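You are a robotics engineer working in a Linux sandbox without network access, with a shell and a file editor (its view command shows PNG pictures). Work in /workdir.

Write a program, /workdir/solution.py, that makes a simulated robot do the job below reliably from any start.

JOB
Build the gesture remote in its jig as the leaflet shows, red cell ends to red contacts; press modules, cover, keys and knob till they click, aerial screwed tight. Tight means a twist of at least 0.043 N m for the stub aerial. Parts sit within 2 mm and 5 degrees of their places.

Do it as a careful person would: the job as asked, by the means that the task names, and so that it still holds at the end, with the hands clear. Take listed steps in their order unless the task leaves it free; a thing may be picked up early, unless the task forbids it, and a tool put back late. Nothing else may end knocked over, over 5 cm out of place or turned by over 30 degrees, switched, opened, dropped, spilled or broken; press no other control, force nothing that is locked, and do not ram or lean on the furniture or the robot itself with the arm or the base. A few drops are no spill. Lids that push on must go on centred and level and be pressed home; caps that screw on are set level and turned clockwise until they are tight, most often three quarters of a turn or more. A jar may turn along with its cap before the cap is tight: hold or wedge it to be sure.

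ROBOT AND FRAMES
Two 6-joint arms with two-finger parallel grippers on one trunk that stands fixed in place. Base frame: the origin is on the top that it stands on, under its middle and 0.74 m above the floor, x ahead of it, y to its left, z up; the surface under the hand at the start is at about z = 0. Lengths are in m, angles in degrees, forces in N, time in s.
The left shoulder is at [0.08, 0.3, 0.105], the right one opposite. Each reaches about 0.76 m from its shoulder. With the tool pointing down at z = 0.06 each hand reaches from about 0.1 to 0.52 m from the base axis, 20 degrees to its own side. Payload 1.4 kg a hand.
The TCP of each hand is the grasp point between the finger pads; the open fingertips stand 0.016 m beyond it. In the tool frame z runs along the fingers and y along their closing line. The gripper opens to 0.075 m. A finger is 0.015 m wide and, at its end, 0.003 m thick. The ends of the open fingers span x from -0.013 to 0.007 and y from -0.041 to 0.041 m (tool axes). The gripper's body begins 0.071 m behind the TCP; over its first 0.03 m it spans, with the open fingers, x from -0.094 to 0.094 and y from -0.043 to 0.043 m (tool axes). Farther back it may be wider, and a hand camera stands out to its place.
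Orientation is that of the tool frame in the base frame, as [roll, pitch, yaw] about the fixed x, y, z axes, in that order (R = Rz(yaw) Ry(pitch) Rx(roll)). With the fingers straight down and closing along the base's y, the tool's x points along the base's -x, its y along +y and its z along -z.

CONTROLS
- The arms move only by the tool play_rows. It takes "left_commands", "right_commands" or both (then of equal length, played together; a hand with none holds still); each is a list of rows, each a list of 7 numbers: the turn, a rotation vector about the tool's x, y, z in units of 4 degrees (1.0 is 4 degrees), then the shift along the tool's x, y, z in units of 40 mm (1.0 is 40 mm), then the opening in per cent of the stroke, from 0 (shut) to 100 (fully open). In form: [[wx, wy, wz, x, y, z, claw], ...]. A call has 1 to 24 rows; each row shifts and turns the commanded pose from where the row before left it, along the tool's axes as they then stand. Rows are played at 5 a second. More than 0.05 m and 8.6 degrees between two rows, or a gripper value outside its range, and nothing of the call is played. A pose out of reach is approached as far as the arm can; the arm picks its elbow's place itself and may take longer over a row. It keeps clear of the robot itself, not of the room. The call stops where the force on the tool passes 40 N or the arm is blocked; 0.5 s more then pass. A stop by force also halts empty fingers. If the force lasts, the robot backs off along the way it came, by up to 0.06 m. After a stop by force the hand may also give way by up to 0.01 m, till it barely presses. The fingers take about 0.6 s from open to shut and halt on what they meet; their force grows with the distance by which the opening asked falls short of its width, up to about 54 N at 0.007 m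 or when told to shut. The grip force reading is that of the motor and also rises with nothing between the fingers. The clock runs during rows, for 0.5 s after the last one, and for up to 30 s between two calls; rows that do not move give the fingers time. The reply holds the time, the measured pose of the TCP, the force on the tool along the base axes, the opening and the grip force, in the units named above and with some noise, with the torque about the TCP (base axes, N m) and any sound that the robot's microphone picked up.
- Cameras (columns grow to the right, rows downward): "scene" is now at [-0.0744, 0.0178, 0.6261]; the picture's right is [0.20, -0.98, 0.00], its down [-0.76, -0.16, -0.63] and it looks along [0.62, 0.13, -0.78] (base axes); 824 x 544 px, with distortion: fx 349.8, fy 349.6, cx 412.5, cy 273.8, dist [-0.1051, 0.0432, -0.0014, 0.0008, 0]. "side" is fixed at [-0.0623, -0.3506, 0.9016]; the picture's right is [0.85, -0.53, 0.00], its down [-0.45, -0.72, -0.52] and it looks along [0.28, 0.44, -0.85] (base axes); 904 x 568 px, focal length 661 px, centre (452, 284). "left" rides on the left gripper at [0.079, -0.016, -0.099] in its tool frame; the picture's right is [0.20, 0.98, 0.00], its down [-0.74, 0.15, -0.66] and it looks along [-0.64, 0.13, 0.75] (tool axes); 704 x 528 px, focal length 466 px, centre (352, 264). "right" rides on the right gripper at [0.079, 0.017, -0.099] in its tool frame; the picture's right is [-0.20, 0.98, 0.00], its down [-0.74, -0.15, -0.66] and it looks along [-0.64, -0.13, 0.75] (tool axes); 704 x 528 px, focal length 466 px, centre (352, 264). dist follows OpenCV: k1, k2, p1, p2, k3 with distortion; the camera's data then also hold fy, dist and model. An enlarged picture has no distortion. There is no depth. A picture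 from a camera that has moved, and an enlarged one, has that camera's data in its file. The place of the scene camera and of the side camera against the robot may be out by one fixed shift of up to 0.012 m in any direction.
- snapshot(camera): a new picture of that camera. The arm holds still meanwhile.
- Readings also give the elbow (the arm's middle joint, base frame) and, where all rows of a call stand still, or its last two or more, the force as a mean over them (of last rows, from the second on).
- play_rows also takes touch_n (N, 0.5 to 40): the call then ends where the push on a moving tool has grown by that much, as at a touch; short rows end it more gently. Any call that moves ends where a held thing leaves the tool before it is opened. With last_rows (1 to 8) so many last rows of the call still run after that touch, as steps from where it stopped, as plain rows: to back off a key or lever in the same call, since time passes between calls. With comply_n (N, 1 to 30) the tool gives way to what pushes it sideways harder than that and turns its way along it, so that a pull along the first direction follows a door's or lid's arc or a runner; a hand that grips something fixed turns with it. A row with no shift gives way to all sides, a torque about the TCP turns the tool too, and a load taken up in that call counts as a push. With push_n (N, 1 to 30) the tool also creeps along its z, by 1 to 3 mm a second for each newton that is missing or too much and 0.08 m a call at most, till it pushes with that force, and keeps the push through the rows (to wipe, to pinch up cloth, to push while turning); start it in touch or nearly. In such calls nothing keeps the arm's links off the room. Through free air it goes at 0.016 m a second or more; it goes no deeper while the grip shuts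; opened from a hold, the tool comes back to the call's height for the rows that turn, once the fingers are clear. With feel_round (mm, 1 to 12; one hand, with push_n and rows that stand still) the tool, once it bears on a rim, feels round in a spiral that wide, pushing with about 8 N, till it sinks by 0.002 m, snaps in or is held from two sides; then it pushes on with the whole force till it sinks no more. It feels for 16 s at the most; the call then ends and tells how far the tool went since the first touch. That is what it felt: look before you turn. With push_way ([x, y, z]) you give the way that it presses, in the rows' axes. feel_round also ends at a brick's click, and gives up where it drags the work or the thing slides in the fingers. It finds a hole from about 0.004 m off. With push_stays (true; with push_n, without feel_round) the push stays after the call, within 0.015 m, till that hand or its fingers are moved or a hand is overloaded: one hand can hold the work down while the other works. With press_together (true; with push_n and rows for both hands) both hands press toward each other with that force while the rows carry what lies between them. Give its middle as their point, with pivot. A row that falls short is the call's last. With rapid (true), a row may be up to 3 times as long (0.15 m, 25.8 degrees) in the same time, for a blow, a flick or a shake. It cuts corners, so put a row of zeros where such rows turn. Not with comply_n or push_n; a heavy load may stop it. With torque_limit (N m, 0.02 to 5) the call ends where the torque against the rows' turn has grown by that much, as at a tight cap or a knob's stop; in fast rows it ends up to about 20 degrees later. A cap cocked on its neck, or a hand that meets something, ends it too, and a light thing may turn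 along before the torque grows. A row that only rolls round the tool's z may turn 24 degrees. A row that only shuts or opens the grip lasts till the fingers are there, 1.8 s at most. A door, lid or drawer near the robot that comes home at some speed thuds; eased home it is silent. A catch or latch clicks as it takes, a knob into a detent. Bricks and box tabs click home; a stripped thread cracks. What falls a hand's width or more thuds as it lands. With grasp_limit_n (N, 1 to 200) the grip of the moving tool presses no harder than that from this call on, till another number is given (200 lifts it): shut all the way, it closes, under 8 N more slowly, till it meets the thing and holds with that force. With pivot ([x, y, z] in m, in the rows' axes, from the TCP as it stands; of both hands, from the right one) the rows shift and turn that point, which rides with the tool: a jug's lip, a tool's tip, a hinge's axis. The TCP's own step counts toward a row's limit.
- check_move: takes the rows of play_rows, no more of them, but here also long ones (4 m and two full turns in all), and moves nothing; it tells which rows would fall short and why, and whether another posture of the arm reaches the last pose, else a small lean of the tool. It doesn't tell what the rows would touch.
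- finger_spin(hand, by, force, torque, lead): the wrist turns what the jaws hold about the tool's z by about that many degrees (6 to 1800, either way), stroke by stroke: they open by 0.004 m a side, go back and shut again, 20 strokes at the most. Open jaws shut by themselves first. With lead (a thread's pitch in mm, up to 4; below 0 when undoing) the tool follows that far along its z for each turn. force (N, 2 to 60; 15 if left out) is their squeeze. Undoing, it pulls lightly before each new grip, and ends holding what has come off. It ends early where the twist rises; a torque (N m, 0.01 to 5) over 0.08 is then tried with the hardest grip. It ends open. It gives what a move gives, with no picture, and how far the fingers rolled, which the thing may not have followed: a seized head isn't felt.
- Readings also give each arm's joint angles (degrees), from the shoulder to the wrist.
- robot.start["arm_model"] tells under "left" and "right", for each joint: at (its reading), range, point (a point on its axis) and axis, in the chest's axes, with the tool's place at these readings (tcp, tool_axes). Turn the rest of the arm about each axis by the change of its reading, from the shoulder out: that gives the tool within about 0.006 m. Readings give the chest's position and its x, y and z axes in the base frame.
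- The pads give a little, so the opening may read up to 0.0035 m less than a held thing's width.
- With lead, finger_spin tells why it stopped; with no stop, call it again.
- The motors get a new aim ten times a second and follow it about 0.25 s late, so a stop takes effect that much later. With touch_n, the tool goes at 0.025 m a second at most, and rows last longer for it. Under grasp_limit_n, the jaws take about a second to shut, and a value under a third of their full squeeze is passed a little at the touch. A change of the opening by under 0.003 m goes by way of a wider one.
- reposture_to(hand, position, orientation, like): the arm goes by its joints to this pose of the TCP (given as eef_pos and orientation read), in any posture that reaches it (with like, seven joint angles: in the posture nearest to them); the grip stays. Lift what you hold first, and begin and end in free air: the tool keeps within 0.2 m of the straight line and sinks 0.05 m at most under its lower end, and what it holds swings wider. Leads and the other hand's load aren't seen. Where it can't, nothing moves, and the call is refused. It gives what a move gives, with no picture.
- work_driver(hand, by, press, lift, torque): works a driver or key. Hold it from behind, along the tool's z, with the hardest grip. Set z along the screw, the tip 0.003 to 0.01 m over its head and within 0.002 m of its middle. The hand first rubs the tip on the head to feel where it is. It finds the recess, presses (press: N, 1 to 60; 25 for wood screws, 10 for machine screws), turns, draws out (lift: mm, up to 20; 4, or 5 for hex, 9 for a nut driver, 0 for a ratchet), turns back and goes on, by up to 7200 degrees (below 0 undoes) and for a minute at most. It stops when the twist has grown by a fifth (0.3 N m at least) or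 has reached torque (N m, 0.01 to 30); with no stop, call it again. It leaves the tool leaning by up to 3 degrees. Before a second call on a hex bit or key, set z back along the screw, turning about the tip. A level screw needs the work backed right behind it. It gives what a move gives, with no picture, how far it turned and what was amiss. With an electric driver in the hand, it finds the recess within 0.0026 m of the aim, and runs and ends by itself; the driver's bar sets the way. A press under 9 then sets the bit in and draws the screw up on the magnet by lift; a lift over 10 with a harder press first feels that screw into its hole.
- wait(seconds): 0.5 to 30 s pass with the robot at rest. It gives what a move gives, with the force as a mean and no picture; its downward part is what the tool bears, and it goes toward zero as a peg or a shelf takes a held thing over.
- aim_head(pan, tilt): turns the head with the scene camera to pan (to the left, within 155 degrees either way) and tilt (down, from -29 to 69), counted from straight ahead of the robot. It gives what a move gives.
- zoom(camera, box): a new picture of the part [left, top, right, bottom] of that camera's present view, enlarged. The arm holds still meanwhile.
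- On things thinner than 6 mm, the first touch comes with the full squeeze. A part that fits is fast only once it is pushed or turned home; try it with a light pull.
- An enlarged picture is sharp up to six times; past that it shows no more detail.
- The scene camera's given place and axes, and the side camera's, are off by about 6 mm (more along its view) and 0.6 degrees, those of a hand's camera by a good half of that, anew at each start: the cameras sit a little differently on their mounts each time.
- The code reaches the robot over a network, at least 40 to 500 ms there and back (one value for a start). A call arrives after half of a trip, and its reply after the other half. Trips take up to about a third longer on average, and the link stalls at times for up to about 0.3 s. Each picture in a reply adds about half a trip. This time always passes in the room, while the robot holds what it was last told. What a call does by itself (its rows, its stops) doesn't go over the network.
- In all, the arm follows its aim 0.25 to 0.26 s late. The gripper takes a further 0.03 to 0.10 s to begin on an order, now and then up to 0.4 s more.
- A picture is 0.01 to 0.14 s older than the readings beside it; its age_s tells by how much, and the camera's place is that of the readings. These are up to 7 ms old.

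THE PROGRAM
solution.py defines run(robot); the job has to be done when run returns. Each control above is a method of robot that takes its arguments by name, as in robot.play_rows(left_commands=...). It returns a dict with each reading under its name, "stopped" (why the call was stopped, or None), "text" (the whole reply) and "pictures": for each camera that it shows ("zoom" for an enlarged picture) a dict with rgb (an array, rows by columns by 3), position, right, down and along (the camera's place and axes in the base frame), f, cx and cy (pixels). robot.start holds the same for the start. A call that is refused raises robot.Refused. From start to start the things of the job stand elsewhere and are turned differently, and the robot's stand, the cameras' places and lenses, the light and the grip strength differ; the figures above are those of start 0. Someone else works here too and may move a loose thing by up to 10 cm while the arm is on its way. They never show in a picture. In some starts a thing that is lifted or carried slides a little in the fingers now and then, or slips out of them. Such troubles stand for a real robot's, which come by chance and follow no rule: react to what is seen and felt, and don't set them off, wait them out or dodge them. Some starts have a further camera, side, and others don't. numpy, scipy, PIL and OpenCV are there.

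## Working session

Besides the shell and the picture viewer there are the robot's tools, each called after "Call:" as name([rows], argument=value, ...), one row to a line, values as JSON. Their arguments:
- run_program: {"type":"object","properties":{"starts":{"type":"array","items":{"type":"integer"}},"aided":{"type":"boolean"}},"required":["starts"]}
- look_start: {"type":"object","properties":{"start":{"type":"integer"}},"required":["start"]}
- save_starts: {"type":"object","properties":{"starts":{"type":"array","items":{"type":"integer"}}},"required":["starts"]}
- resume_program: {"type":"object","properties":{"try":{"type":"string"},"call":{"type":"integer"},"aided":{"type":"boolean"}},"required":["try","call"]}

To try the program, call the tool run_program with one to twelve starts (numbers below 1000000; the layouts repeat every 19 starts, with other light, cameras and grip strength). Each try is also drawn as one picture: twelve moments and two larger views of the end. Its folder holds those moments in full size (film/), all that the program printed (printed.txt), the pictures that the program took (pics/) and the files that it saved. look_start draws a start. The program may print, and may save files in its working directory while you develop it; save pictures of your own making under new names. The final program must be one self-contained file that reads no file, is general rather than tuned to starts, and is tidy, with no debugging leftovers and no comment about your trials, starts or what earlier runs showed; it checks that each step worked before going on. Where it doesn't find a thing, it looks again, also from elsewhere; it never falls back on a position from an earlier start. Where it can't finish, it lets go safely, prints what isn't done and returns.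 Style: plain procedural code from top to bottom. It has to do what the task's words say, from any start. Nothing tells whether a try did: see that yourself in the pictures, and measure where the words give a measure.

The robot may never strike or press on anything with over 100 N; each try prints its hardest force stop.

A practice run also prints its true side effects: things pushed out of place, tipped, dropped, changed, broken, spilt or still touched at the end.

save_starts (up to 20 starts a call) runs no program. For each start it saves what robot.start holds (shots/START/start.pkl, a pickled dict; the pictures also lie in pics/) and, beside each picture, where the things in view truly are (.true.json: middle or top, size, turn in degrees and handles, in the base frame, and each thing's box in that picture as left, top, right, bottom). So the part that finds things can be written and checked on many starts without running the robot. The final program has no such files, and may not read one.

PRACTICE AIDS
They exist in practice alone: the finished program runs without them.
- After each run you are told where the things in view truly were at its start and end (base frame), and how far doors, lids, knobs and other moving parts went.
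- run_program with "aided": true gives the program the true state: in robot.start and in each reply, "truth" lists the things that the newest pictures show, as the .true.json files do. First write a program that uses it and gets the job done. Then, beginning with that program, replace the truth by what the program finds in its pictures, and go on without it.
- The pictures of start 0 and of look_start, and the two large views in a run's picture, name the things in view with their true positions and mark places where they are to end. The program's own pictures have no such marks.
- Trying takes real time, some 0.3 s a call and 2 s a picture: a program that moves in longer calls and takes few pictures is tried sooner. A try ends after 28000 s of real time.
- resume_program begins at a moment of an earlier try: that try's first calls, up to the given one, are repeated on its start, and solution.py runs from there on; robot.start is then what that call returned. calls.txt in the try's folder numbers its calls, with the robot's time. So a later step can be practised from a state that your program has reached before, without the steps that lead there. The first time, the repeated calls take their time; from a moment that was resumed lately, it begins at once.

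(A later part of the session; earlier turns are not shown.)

```bash
cd /workdir && cat src/00_head.py src/15_things.py src/17_parts.py src/55_find.py
```

```text
"""Builds the gesture remote in its jig: cells, board, modules, cover, keys, knob and aerial.

Things are found by fitting their shapes to the pictures. The arms are calibrated on the tray, and every
grip and every placing is aimed with the hand's own camera and checked afterwards.
"""
import cv2
import numpy as np
from scipy.ndimage import gaussian_filter
from scipy.spatial.transform import Rotation

cv2.setNumThreads(1)


# ---------------------------------------------------------------- the things of the job
# The remote's own frame has x to the right and y away, as in the leaflet, and begins under the tray's middle.

COLOURS = {
    'mat': (92, 121, 105), 'wood': (168, 141, 108), 'rim': (135, 100, 62), 'jig': (174, 149, 110),
    'tray': (190, 188, 185), 'board': (26, 88, 44), 'cover': (52, 53, 58), 'black': (27, 26, 27),
    'finger': (50, 49, 46), 'grey': (115, 122, 122), 'brass': (110, 100, 25), 'white': (232, 230, 228),
    'red': (160, 32, 26), 'orange': (200, 92, 16), 'yellow': (212, 170, 14), 'green': (46, 128, 60),
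    'blue': (38, 76, 158), 'purple': (98, 55, 149), 'any': (np.nan,) * 3,
}
MATT = ('mat', 'wood', 'rim', 'jig')
MAT_TOP = 18 * MM
TABLE_ENDS = (-680, 612)
CELL_ROWS = {28: 1, 0: -1, -28: 1}
PINS = [(-68, 36), (68, -20)]
KEYS = {'blue': (-8, -4), 'purple': (22, -4), 'yellow': (52, -4), 'green': (-8, -33), 'red': (22, -33), 'white': (52, -33)}
KNOB, STUD, BUZZER = (-60, -20), (69, 34), (-33, -20)
TRAY_FLOOR, TRAY_RIM, BOARD_SEAT, COVER_SEAT, COVER_HEIGHT = 3.4, 17.5, 18.9, 13.6, 26

TABLE = [box('wood', 0, 0, -60, -18, 2400, 2400)]
MAT = [box('mat', 0, 15, -0.05, 0, 680, 320), box('rim', 0, 15, -18, -0.05, 680, 320)]
PEGS = [box('jig', x, y + dy, 0, 4.5, 5.5, 3.5) for x in (-170, -130) for y in (-38, -74, -110) for dy in (-8.5, 8.5)]
RAILS = [box('jig', x, 90, 0, 10, 8, 70) for x in (-255, -175)]
LEAFLET = [box('any', 0, 288 + rise / 3, -18, rise + 20, 2400, 200) for rise in range(-18, 260, 20)]
WALL = [box('any', TABLE_ENDS[0] - 200, 0, -18, 1000, 400, 2400)]
JIG = walls('jig', 0, 0, 0, 8.8, 184.7, 120.8, 7.2)
TRAY = [box('tray', 0, 0, 0, TRAY_FLOOR, 160.8, 96.8)] + walls('tray', 0, 0, 0, TRAY_RIM, 168, 104, 3.6)
TRAY_INSIDE = (
    [cone('tray', x, y, TRAY_FLOOR, BOARD_SEAT, 7, sides=12)
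     for x, y in [(68, 36), (-68, -36), (40, 0), (-40, 0), (0, 42), (0, -42)]]
    + [cone('tray', x, y, z0, z1, across, sides=12)
       for x, y in PINS for z0, z1, across in [(TRAY_FLOOR, BOARD_SEAT, 10), (BOARD_SEAT, 25, 4.2)]]
    + [box('red' if end == red else 'black', 27 * end, y, TRAY_FLOOR, 14.7, 2.9, 16)
       for y, red in CELL_ROWS.items() for end in (-1, 1)]
    + [box('tray', x, y + dy, TRAY_FLOOR, 10.5, 6, 3.3) for y in CELL_ROWS for x in (-20, 20) for dy in (-8.85, 8.85)]
    + [box('red', 11 * red, y, TRAY_FLOOR, TRAY_FLOOR + 0.1, *size)
       for y, red in CELL_ROWS.items() for size in [(6.4, 1.2), (1.2, 6.4)]])
STEMS = ([cone('grey', x, y, 21, 27, 4.4, sides=12) for x, y in KEYS.values()]
         + [cone('any', *KNOB, 21, 29, 5.8, sides=12), cone('brass', *STUD, 21, 29, 4.8, sides=12)])
BOARD = ([box('board', 0, 0, 0, 1.6, 152, 88)] + [cone('any', x, y, 1.6, 1.65, 5.1, sides=12) for x, y in PINS]
         + [solid for x, y in KEYS.values()
            for solid in (box('black', x, y, 1.6, 11, 12, 12), cone('grey', x, y, 11, 21, 8, sides=12))]
         + [box('any', *KNOB, 1.6, 9.6, 14, 14), cone('any', *KNOB, 9.6, 21, 8.2, sides=12),
            cone('any', *STUD, 1.6, 21, 8, sides=12), box('black', *BUZZER, 1.6, 7.4, 6, 6)]
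         + [box('black', x, y, 1.6, 7.4, wide, 3.6) for x, y, wide in [(-45, 30, 12), (0, 28, 30), (43, 30, 16)]]
         + [box('black', -48, 4, 1.6, 3, 14, 9), box('black', -28, 6, 1.6, 3, 7, 5)] + STEMS)
COVER = ([box('cover', 0, 0, 0, COVER_HEIGHT, 168, 104)] + walls('cover', 0, 28, COVER_HEIGHT, 36, 60, 36, 3)
         + [cone('any', x, y, COVER_HEIGHT, COVER_HEIGHT + 0.05, 10) for x, y in list(KEYS.values()) + [KNOB, STUD]]
         + [box('any', 0, 28, COVER_HEIGHT, COVER_HEIGHT + 0.05, 46, 22)])
CELL = set_at(pose(R=turn(ASIDE, 90)), [cone(colour, 0, 0, *sizes, sides=24) for colour, *sizes in [
    ('any', -24.9, -24.8, 10.6), ('black', -24.8, 9.7, 13.95), ('red', 9.7, 23, 13.95), ('any', 23, 23.1, 10.6), ('any', 23.1, 25.1, 5)]])
AERIAL = [cone('brass', 0, 0, 0, 9, 12.8, sides=24), cone('black', 0, 0, 9, 32, 13, sides=24),
          cone('black', 0, 0, 32, 78, 13, 9.1, sides=24), cone('black', 0, 0, 78, 81, 9.1, 6.3, sides=24)]
BUZZER_BODY = (walls('black', 0, 0, 0, 7, 12.7, 12.7, 2)
               + [cone('black', 0, 0, 7, 14.4, 16, sides=24), cone('grey', 0, 0, 14.4, 14.45, 3)])


def module_body(colour, plate, socket, body, top, chip_colour, chip):
    return (walls('black', 0, 0, 0, 7.2, *socket, 2) + [box(colour, 0, 0, 7.2, 8.4, *plate), box(colour, 0, 0, 8.4, top, *body),
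                                                        box(chip_colour, 0, 0, top, top + chip[2], *chip[:2])])


def cap_body(colour, across, shoulder, top, across_top):
    return [cone('any', 0, 0, -0.05, 0, 7), cone(colour, 0, 0, 0, shoulder, across, sides=32),
            cone(colour, 0, 0, shoulder, top, across, across_top, sides=32)]


def finger_solids(opening):
    """Both fingers in the tool frame, from rings of z, least x, most x, inner y and outer y."""
    rings = [(15.5, -4, 7, 0, 2), (6, -12.8, 6.9, -0.1, 4.2), (-10, -27, 7.1, 0.5, 6.4), (-35, -48.8, 7.6, 2, 16),
             (-57.5, -74, 8, 3, 25.3)]
    solids = []
    for side in (-1, 1):
        outlines = [np.array([[x, side * (opening / MM / 2 + y), z] for x, y in [(x1, y0), (x0, y0), (x0, y1), (x1, y1)]])
                    for z, x0, x1, y0, y1 in rings]
        solids += [('finger', upper, lower) for lower, upper in zip(outlines, outlines[1:])]
    return solids


PALM = [box('finger', -38, 0, -85, -57, 94, 130)]
FINGERTIP = 15.5 * MM


CLICKING = ('module', 'cover', 'key', 'knob')


def grips_across(centre, closing, width, depths, slides=((0, 0, 0),), pitches=range(-180, 180, 10), cost=0.0, fitting=True):
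    """Ways to grip a part, in its frame and in mm: the fingertips reach past the centre by one of the depths."""
    closing = unit(np.array(closing, float))
    down = -UP if abs(closing[2]) < 0.5 else AHEAD
    grips = []
    for y in (closing, -closing):
        for pitch in pitches:
            z = turn(y, pitch) @ down
            R = np.c_[np.cross(y, z), y, z]
            for depth in depths:
                for slide in slides:
                    grips.append((pose((np.add(centre, slide) + depth * z) * MM - FINGERTIP * z, R), width * MM,
                                  cost + 0.15 * (max(depths) - depth) + 0.04 * np.linalg.norm(slide), fitting))
    return grips


def turns_about(axis, count):
    return pose(R=turn(axis, np.arange(count) * 360 / count))


def tipped(about, degrees):
    """Which way is up, in a part's frame, when it lies tipped about that axis of its own."""
    return [turn(about, d) @ UP for d in degrees]


def make_part(name, kind, solids, place, turns, grips, rests, entry, colour, leans=()):
    """A part: its place in the remote, the turns that leave it the same, its ways to lie, and its depth of entry in mm."""
    frames, widths, costs, fitting = [np.array(column) for column in zip(*grips)]
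    return {'name': name, 'kind': kind, 'solids': solids, 'shape': make_shape(solids), 'place': place, 'turns': turns,
            'grips': frames, 'widths': widths, 'costs': costs, 'fitting': fitting, 'rests': np.array(rests),
            'lies': list(rests) + list(leans), 'entry': entry * MM, 'colour': colour, 'T': None, 'fast': False, 'done': False,
            'tries': 0, 'shunned': []}


def place_at(x, y, z, facing=0):
    return pose(np.array([x, y, z]) * MM, turn(UP, facing))


def make_cap(name, kind, colour, spot, across, shoulder, top, across_top, seat):
    grips = (grips_across((0, 0, top / 2), ASIDE, across, (2, 3.5, 5), [(0, 0, 0), (0, 0, 2)])
             + grips_across((0, 0, top / 2), UP, top, (2, 5), pitches=[0], cost=1, fitting=False))
    return make_part(name, kind, cap_body(colour, across, shoulder, top, across_top), place_at(*spot, seat),
                     turns_about(UP, 24), grips, tipped(ASIDE, (0, 90, 180)), 8, colour)


def make_module(name, colour, spot, plate, leans, *body):
    grips = (grips_across((0, 0, 8), ASIDE, plate[1], (2.5, 4, 5.5), [(0, 0, 0), (-4, 0, 0), (4, 0, 0)])
             + grips_across((0, 0, 8), AHEAD, plate[0], (2.5, 4, 5.5), [(0, 0, 0), (0, -3, 0), (0, 3, 0)], cost=0.3)
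             + grips_across((0, 0, 8), ASIDE, plate[1], (1.5, 4), np.outer([-1, 1], AHEAD) * plate[0] / 3, cost=1, fitting=False)
             + grips_across((0, 0, 8), AHEAD, plate[0], (1.5, 4), np.outer([-1, 1], ASIDE) * plate[1] / 3, cost=1, fitting=False)
             + grips_across((0, 0, 6.5), UP, 13, (2, 5), pitches=range(0, 360, 90), cost=2, fitting=False))
    rests = tipped(AHEAD, (0, 180) + leans[0]) + tipped(ASIDE, leans[1])
    return make_part(name, 'module', module_body(colour, plate, *body), place_at(*spot, BOARD_SEAT + 1.6),
                     turns_about(UP, 2), grips, rests, 6, colour, tipped(AHEAD, [19]))


def make_parts():
    """The parts in the leaflet's order."""
    some_pitch = range(-30, 31, 10)
    cell_grips = (grips_across((0, 0, 0), ASIDE, 14, (1.5, 3, 4.5), [(x, 0, 0) for x in (0, -5, 5, -10, 10, -14.5, 14.5)],
                               range(-90, 91, 10))
                  + grips_across((0, 0, 0), AHEAD, 50, (2, 4.5), pitches=[0], cost=2, fitting=False))
    board_grips = (grips_across((22, -18.5, 7.5), ASIDE, 41, [2.5], [(0, 0, 0), (-30, 0, 0)], some_pitch, 0.3)
                   + grips_across((7, -4, 7.5), AHEAD, 42, [2.5], [(0, 0, 0), (0, -29, 0)], some_pitch))
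    cover_grips = (grips_across((0, 28, 31.5), ASIDE, 36, [2.5], [(0, 0, 0), (-18, 0, 0), (18, 0, 0)], some_pitch)
                   + grips_across((0, 22, 31.5), AHEAD, 60, [2.5], pitches=some_pitch, cost=0.3))
    buzzer_grips = ([grip for a in range(0, 90, 15) for grip in
                     grips_across((0, 0, 10), turn(UP, a) @ AHEAD, 16, (2, 3.5, 5), [(0, 0, 0), (0, 0, -1.5)])]
                    + grips_across((0, 0, 7), UP, 14.4, (2, 5), pitches=[0], cost=1, fitting=False))
    aerial_grips = (grips_across((0, 0, 24), ASIDE, 13, [8], pitches=(0, -10, -20))
                    + grips_across((0, 0, 28), ASIDE, 13, (2.5, 4), cost=0.5, fitting=False)
                    + grips_across((0, 0, 40), ASIDE, 12.5, (-1, 2.5), cost=1, fitting=False))
    return ([make_part('cell', 'cell', CELL, place_at(0, y, TRAY_FLOOR + 7, 90 - 90 * red), turns_about(AHEAD, 24), cell_grips,
                       tipped(ASIDE, (0, 90, -90)), 12, 'red', tipped(ASIDE, (-48, -24, 24, 48))) for y, red in CELL_ROWS.items()]
            + [make_part('board', 'board', BOARD, place_at(0, 0, BOARD_SEAT), turns_about(UP, 1), board_grips, [UP], 7, 'board'),
               make_module('screen module', 'blue', (0, 28), (50, 28), ((39, 110), (46, 100)),
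                           (36, 10), (48, 24), 13.6, 'black', (42.8, 19, 0.2)),
               make_module('tilt module', 'purple', (-45, 30), (22, 18), ((64, 90), (73, 90)),
                           (17.6, 11), (22, 18), 11.7, 'black', (7.5, 7, 1.2)),
               make_module('radio module', 'red', (43, 30), (26, 18), ((61, 102), (78, 102)),
                           (23, 10), (24, 16), 13.1, 'any', (15.8, 10.6, 0.4)),
               make_part('buzzer', 'module', BUZZER_BODY, place_at(*BUZZER, BOARD_SEAT + 1.6), turns_about(UP, 4), buzzer_grips,
                         tipped(ASIDE, (0, 80, 180)), 6, 'black'),
               make_part('cover', 'cover', COVER, place_at(0, 0, COVER_SEAT), turns_about(UP, 1), cover_grips, [UP], 4, 'black',
                         tipped(AHEAD, (-13, 13)) + tipped(ASIDE, (-11, 11)))]
            + [make_cap(colour + ' key', 'key', colour, spot, 16, 11, 12.3, 13.7, 40) for colour, spot in KEYS.items()]
            + [make_cap('knob', 'knob', 'orange', KNOB, 24, 14.7, 16.2, 21, 40),
               make_part('aerial', 'aerial', AERIAL, place_at(*STUD, 40), turns_about(UP, 24), aerial_grips,
                         tipped(ASIDE, (0, 91)), 8, 'black')])


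# ---------------------------------------------------------------- finding the parts

def robot_feet(job):
    solids = [cone('any', 0, 0, 0, 45, 115), box('any', -40, 0, 0, 200, 100, 50)]
    for arm in job['arms']:
        solids += [box('any', *foot_of(arm) / MM - [6, 0], 0, 5, 92, 210), cone('any', *foot_of(arm) / MM, 0, 140, 90)]
    return [(make_shape(solids), np.eye(4))]


def set_exposure(job, view):
    """Scale a view's brightness so that mat and table look as they should."""
    grid = picture_grid(view, 24)
    expected = look_along(view, bench_things(job) + loose_things(job) + robot_feet(job) + view['in front'], grid)[4]
    scales = np.geomspace(0.2, 2.5, 60, dtype=np.float32)
    seen = sample(smooth_image(view, 1.5), grid)
    fits = np.log(TINT_ODDS[expected, tint_index(seen * scales[:, None, None])] + 1e-5).sum(1)
    view['gain'] = view['gain'] * scales[(gaussian_filter(fits, 2) - 10 * np.log(scales) ** 2).argmax()]


def outline_mask(view, things, grow):
    mask = np.zeros(view['size'][::-1], np.uint8)
    for shape, T in things:
        points = carry(T, shape['corners'])
        pixels, ahead = project(view, points), carry(inverse(view['T']), points)[:, 2] > 0.02
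        for ring in shape['rings']:
            if ahead[ring].all():
                cv2.fillConvexPoly(mask, cv2.convexHull(np.clip(pixels[ring], -2e4, 2e4).astype(np.int32)), 1)
    return cv2.dilate(mask, np.ones((2 * int(grow) + 1,) * 2, np.uint8)) > 0


def robot_mask(job, view):
    """Where a view may show the robot."""
    if view['in front']:
        return outline_mask(view, view['in front'] + held_things(arm_of(job, view['camera'])), 3)
    solids, hands = [], []
    for arm in job['arms']:
        balls = arm_balls(arm, joints_for(arm, arm['read'])) / MM
        solids += [cone('any', x, y, z - 0.7 * r, z + 0.7 * r, 2.2 * r, sides=8) for (x, y, z), r in zip(balls, BALL_RADII / MM)]
        hands.append((make_shape(finger_solids(arm['opening']) + PALM), hand_pose(arm)))
    return outline_mask(view, robot_feet(job) + hands + [(make_shape(solids), np.eye(4))], 2)


def unexplained_patches(job, view):
    """Patches in a view that have a loose part's colour and are no known thing; small black ones come last."""
    shares = colour_shares(smooth_image(view))
    scale = view['f'] / max(view['T'][2, 3], 0.1)
    known, robot = outline_mask(view, loose_things(job), 3 * MM * scale + 1), robot_mask(job, view)
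    built, patches = built_solids(job) + JIG, []
    for colour in {part['colour'] for part in job['parts'] if not part['done']}:
        same = [solid for solid in built if LOOKS_LIKE.get(solid[0], solid[0]) in (colour, 'any')
                or (solid[0], colour) == ('board', 'green')]
        likely = (shares[colour] + shares['green'] * (colour == 'board')) * ~known
< truncated lines 243-264 >
...reen'] = shares['board'] + shares['green']
    usable = in_picture(view, pixels, 1) & (sample(outline_mask(view, view['in front'], 2).astype(np.float32), pixels) < 0.5)
    maps = {name: 0.5 - 0.8 * ground if name == 'any' else 1.4 * shares[name] - 0.4 - 0.4 * ground for name in own}
    return {name: (value * usable).astype(np.float32) for name, value in maps.items()}


def painted(view, part, T, pixels, nearer_than=np.inf):
    """Which of the pixels a part at T would show in each of its colours; sides count less, as they mirror the ground."""
    shape = part['shape']
    distance, face = cast_rays(shape, T, view['T'][:3, 3], rays(view, pixels.reshape(-1, 2)))
    names = np.array([LOOKS_LIKE.get(name, name) for name in shape['colours']])[shape['owner'][face]]
    weight = (distance < nearer_than) * np.where((names == 'white') & (shape['planes'][face, :3] @ T[2, :3] < 0.4), 0.2, 1.0)
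    return {name: ((names == name) * weight).reshape(pixels.shape[:2]).astype(np.float32) for name in set(names)}


def pixel_window(middle, cell, half):
    steps = np.arange(-half, half + 1) * cell
    return np.stack(np.meshgrid(steps, steps), -1) + middle


def resting_pose(view, part, R, pixel, level):
    """A part turned by R, with its middle at the pixel and its lowest point at the level."""
    shape = part['shape']
    rise = -((shape['corners'] - shape['middle']) @ R[2]).min()
    return pose(at_height(view, pixel, level + rise), R) @ pose(-shape['middle'])


def lowest(part, T):
    return carry(T, part['shape']['corners'])[:, 2].min()


def way_to_ground(view, part, T):
    """The shift along the line of sight that sets a part on the mat or the table, unless it lies well above them."""
    gap = min((lowest(part, T) - level for level in (0.0, MAT_TOP)), key=abs)
    sight = carry(T, part['shape']['middle']) - view['T'][:3, 3]
    return -gap * (gap < 4 * MM) * sight / sight[2]


def agreement(job, view, part, T):
    """How much of the view a part at T explains, in square mm, and what share of its own outline that is."""
    middle = carry(T, part['shape']['middle'])
    metres = np.linalg.norm(middle - view['T'][:3, 3]) / view['f']
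    cell = 1.2 * part['shape']['radius'] / metres / 24
    pixels = pixel_window(project(view, middle), cell, 24)
    behind = look_along(view, bench_things(job)[:1], pixels.reshape(-1, 2))[0] + 3 * MM
    maps, masks = evidence_maps(view, part, pixels, cell), painted(view, part, T, pixels, behind)
    total = sum((maps[name] * mask).sum() for name, mask in masks.items())
    shown = sum(((maps[name] != 0) * mask).sum() for name, mask in masks.items())
    return total * (cell * metres / MM) ** 2, total / max(shown, 0.4 * sum(mask.sum() for mask in masks.values()), 1)


def bore_forward(view, part, T):
    """Turn a cap's pose end for end if the end that faces the camera says so."""
    height = part['shape']['high'][2]
    facing = T[:3, 2] @ unit(view['T'][:3, 3] - T[:3, 3])
    ring = carry(turns_about(UP, 16), np.array([[1.0, 0, 0], [2.0, 0, 0], [4.8, 0, 0], [5.8, 0, 0]]) * MM)
    light = sample(smooth_image(view), project(view, carry(T, ring + UP * height * (facing > 0)))).sum(-1)
    hollow = np.median(light[:, :2]) < 0.85 * np.median(light[:, 2:])
    if abs(facing) > 0.25 and hollow != (facing < 0):
        return T @ pose(UP * height, turn(ASIDE, 180))
    return T


def propped(job, part, T):
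    """Whether a part at T lies in one of its own ways, or leans on something."""
    if tipping(part, T[2, :3])[0] < 6:
        return True
    corners = carry(T, part['shape']['corners'])
    points = np.vstack([np.linspace(corners[a], corners[b], 8) for a, b in part['shape']['edges']])
    chart = height_map(fixed_things(job) + loose_things(job, part), T[:3, 3], part['shape']['radius'] + 0.02, MM)
    heights = heights_at(widened(chart, 2 * MM), points)
    return np.any((heights > points[:, 2] - 2.5 * MM) & (heights > points[:, 2].min() + 3 * MM))


def refine(job, view, part, T, tilt, twists=(0,)):
    """Fit a loose part's edges, letting it tilt by about that many degrees. Gives the pose and how good it is."""
    shape, big = part['shape'], part['shape']['radius'] > 0.05
    others = bench_things(job) + loose_things(job, part)
    size = view['f'] / np.linalg.norm(T[:3, 3] - view['T'][:3, 3]) * MM
    rise = 10 if big else 2.5 if view['in front'] else 0.5 + tilt / 4
    weights = weights_from(spread([20, 20, rise], [tilt, tilt, 12]), T[:3, :3] @ shape['middle'])
    aligned = coarse_align(view, shape, T, others, int((12 if big else 4) * size) + 1, twists)
    reaches = [int(np.clip(r * size, 2, 24)) for r in ((6, 3, 1.5, 1) if big else (2.4, 1.3, 0.7))]
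    T, share, _ = fit_edges([view], shape, aligned, others, T, weights, reaches, 250)
    area, fill = agreement(job, view, part, T)
    score = (area + 0.5 * (shape['radius'] / MM) ** 2 * share) * (0.3 + share) * (1 if propped(job, part, T) else 0.7)
    return {'part': part, 'T': T, 'share': share, 'fill': fill, 'score': score}


def likely_poses(job, view, part, pixel, reach):
    """The poses, lying any way within some metres of a pixel, in which a part best covers its colours; and how they may tilt."""
    shape, ground = part['shape'], at_height(view, pixel, MAT_TOP)
    cell = 1.25 * shape['radius'] * view['f'] / np.linalg.norm(ground - view['T'][:3, 3]) / 16
    slack = int(np.ceil(reach / (1.25 * shape['radius'] / 16)))
    window = pixel_window(pixel, cell, 16 + slack)
    maps = evidence_maps(view, part, window, cell)
    if 'black' in maps:
        maps['black'] *= 1 - 0.7 * sample(outline_mask(view, robot_feet(job), 0).astype(np.float32), window)
    window, trials, chosen = pixel_window(pixel, cell, 16), [], []
    level = MAT_TOP * (within_mat(job, ground) > -0.005)
    for index, up in enumerate(part['lies']):
        same = np.sum(carry(part['turns'], up[None])[:, 0] @ up > 0.999)
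        for facing in np.arange(0, 360 / same, 15):
            R = turn(UP, facing) @ turn_between(up, UP)
            masks = painted(view, part, resting_pose(view, part, R, pixel, level), window)
            scores = sum(cv2.matchTemplate(maps[name], mask, cv2.TM_CCORR) for name, mask in masks.items())
            _, score, _, at = cv2.minMaxLoc(scores)
            trials.append((score * (1.15 if index == 0 else 1), index, R, pixel + (np.array(at) - slack) * cell))
    trials.sort(key=lambda trial: -trial[0])
    for score, index, R, middle in trials:
        alike = [other for other in chosen if other[0] == index]
        if score > max(0.75 * trials[0][0], 0) and len(chosen) < 6 and len(alike) < 2 and all(
                apart(pose(R=R) @ part['turns'], pose(R=other[1]))[1].min() > 35 for other in alike):
            chosen.append((index, R, middle))
    poses = []
    for index, R, middle in chosen:
        built = view['T'][2, 3] + rays(view, middle)[2] * min(look_along(view, bench_things(job), middle[None])[0][0], 2)
        for level in (0, MAT_TOP, built):
            T = resting_pose(view, part, R, middle, level)
            inside = within_mat(job, carry(T, shape['middle']))
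            if (inside < 0.008 if level == 0 else inside > -0.002 if level == MAT_TOP else level > MAT_TOP + 2 * MM):
                poses.append((T, 1 if index == 0 else 2.5 if index < len(part['rests']) else 9))
    return poses


def is_twin(job, view, part, T):
    """Whether a part at T would show just where another of its sort is known to be."""
    sight = unit(carry(T, part['shape']['middle']) - view['T'][:3, 3])
    return any(np.linalg.norm(np.cross(carry(other['T'], other['shape']['middle']) - view['T'][:3, 3], sight)) < 6 * MM
               for other in job['parts'] if other is not part and other['name'] == part['name'] and other['T'] is not None)


def search(job, view, part, pixel, reach):
    """The likeliest pose of a part near a pixel, with how good it is; or None."""
    twists = (0, -5, 5) if part['shape']['radius'] > 0.02 else (0,)
    known = [] if part['T'] is None or np.linalg.norm(project(view, carry(part['T'], part['shape']['middle'])) - pixel) > 1 else [part['T']]
    found = ([refine(job, view, part, T, tilt, twists) for T, tilt in likely_poses(job, view, part, pixel, reach)]
             + [refine(job, view, part, T, 1.5, twists) for T in known])
    log(job, '  search', part['name'], [(round(f['score']), round(float(f['share']), 2), round(float(f['fill']), 2), round(float(angle_between(f['T'][:3, 2], UP)))) for f in found])  #DEV
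    best = max([one for one in found if not is_twin(job, view, part, one['T'])], key=lambda one: one['score'], default=None)
    if best is None or (best['fill'] < 0.3 and best['share'] < 0.5):
        return None
    freed = refine(job, view, part, best['T'], 8)
    best = freed if freed['score'] > 1.07 * best['score'] else best
    if part['kind'] in ('key', 'knob'):
        best['T'] = bore_forward(view, part, best['T'])
    return best if best['share'] > 0.28 else None


def by_outline(job, view, part):
    """Measure a part where it is expected by its edges alone, since a shiny one may mirror other colours; or None."""
    T, part['T'] = part['T'], None
    found = refine(job, view, {**part, 'shape': make_shape([('any', *solid[1:]) for solid in part['solids']])}, T, 1.5, (0, -6, 6))
    log(job, 'outline', part['name'], found['share'])  #DEV
    middle = carry(found['T'], part['shape']['middle'])
    return found if found['share'] > 0.42 and not covered(view, loose_things(job), project(view, middle).clip(0, view['size'] - 1)) else None


def well_in_view(view, part, T):
    pixels = project(view, carry(T, part['shape']['corners']))
    return in_picture(view, pixels, 3).mean() > (0.6 if part['shape']['radius'] > 0.05 else 0.97)


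def is_missing(job, part):
    return part['T'] is None and not part['done'] and all(arm['held'] is not part for arm in job['arms'])


def covered(view, things, pixel):
    return outline_mask(view, things, 4)[tuple(np.round(pixel[::-1]).astype(int))]


def forget_absent(job, view):
    """Forget the places of loose parts where the view shows bare ground."""
    robot, shares = robot_mask(job, view), colour_shares(smooth_image(view))
    for part in job['parts']:
        if part['T'] is not None and not part['done'] and well_in_view(view, part, part['T']):
            outline = outline_mask(view, [(part['shape'], part['T'])], 0)
            rows, columns = np.nonzero(outline & ~robot)
            if len(rows) > 0.8 * outline.sum() > 0:
                some = np.c_[columns, rows][::len(rows) // 200 + 1]
                open_to_view = look_along(view, [(part['shape'], part['T'])] + bench_things(job)[:1], some)[1] != 1
                if open_to_view.mean() > 0.7 and (shares['mat'] + shares['wood'])[rows, columns].mean() > 0.88:
                    log(job, 'gone', part['name'])  #DEV
                    part['T'] = None


def explain_view(job, view):
    """Give the unexplained patches in a view to the missing parts that suit them best."""
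    taken = []
    for patch in unexplained_patches(job, view)[:10]:
        kinds = {part['name']: part for part in job['parts'][::-1] if is_missing(job, part) and part['colour'] == patch['colour']
                 and 0.03 < patch['area'] / part['shape']['radius'] ** 2 < 6}
        if not covered(view, taken, patch['pixel']):
            found = [search(job, view, part, patch['pixel'], 0.9 * part['shape']['radius']) for part in kinds.values()]
            best = max([one for one in found if one], key=lambda one: one['score'], default=None)
            if best:
                part = best['part']
                taken.append((part['shape'], best['T']))
                shared = outline_mask(view, loose_things(job), 2)[outline_mask(view, taken[-1:], 0)]
                if (well_in_view(view, part, best['T']) and shared.mean() < 0.6
                        and best['share'] * best['fill'] > (0.4 if part['kind'] == 'aerial' else 0.2)):
                    part['T'] = shifted(best['T'], way_to_ground(view, part, best['T']))
                    log(job, 'found', part['name'], carry(best['T'], part['shape']['middle']) / MM, angle_between(best['T'][:3, 2], UP), best['share'], best['fill'])  #DEV


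def scan(job, camera):
    """Look over all that a camera sees, with a closer look at each patch that may be a missing part."""
    view = take_view(job, camera)
    if job['eyes'][camera]['gain'] is None:
        balance_colours(job, view)
    set_exposure(job, view)
    forget_absent(job, view)
    log_view(job, 'scan ' + camera, view, loose_things(job))  #DEV
    looked = []
    for patch in unexplained_patches(job, view):
        if (any(is_missing(job, part) and part['colour'] == patch['colour'] for part in job['parts']) and len(looked) < 25
                and not covered(view, loose_things(job), patch['pixel'])
                and all(np.linalg.norm(patch['point'] - point) > 0.02 for point in looked)):
            looked.append(patch['point'])
            close = take_view(job, camera, patch['point'], max(0.1, 1.5 * patch['size']))
            set_exposure(job, close)
            explain_view(job, close)
            log_view(job, 'close ' + patch['colour'], close, loose_things(job))  #DEV


def aim_head(job, pan):
    note_reply(job, job['robot'].aim_head(pan=float(pan), tilt=55))


def survey(job, wanted):
    """Look for parts with the head, with the arms put in one place and another. False if some stay missing."""
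    ahead = heading(job['bench'][:3, 3]) / 2
    for short_by in (0, 50, 100):
        for pan in (ahead, ahead + 30, ahead - 30):
            if any(is_missing(job, part) for part in wanted):
                for arm in job['arms']:
                    park(job, arm, short_by)
                aim_head(job, pan)
                scan(job, 'scene')
    return not any(is_missing(job, part) for part in wanted)


def comb(job, part):
    """Look for a part with the hands' cameras, over the whole bench and from several sides."""
    spots = [job['bench'][:3, 3] * [1, 1, 0]] + [np.array([x, y, 0]) for y in (0.15, 0.4, -0.15, -0.4) for x in (0.42, 0.17)]
    for swivel in (0, 80, -80):
        for spot in spots:
            arm = job['arms'][int(spot[1] < 0)]
            if is_missing(job, part) and on_table(job, spot - [0.05, 0, 0]):
                take_turn(job, arm)
                set_opening(arm, 0.075)
                try:
                    travel(job, arm, viewpoint(job, arm, spot, swivel, 0, 0, 0.2))
                except RuntimeError:
                    continue
                scan(job, arm['side'])


def seek(job, part):
    """Find a part that is not where it was: from where the hand stands, then with the head, then with both hands."""
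    for arm in job['arms']:
        if arm['parked'] is None:
            scan(job, arm['side'])
    if not survey(job, [part]):
        comb(job, part)
    if is_missing(job, part):
        part['tries'] += 2
        raise RuntimeError('the %s was not found' % part['name'])
```

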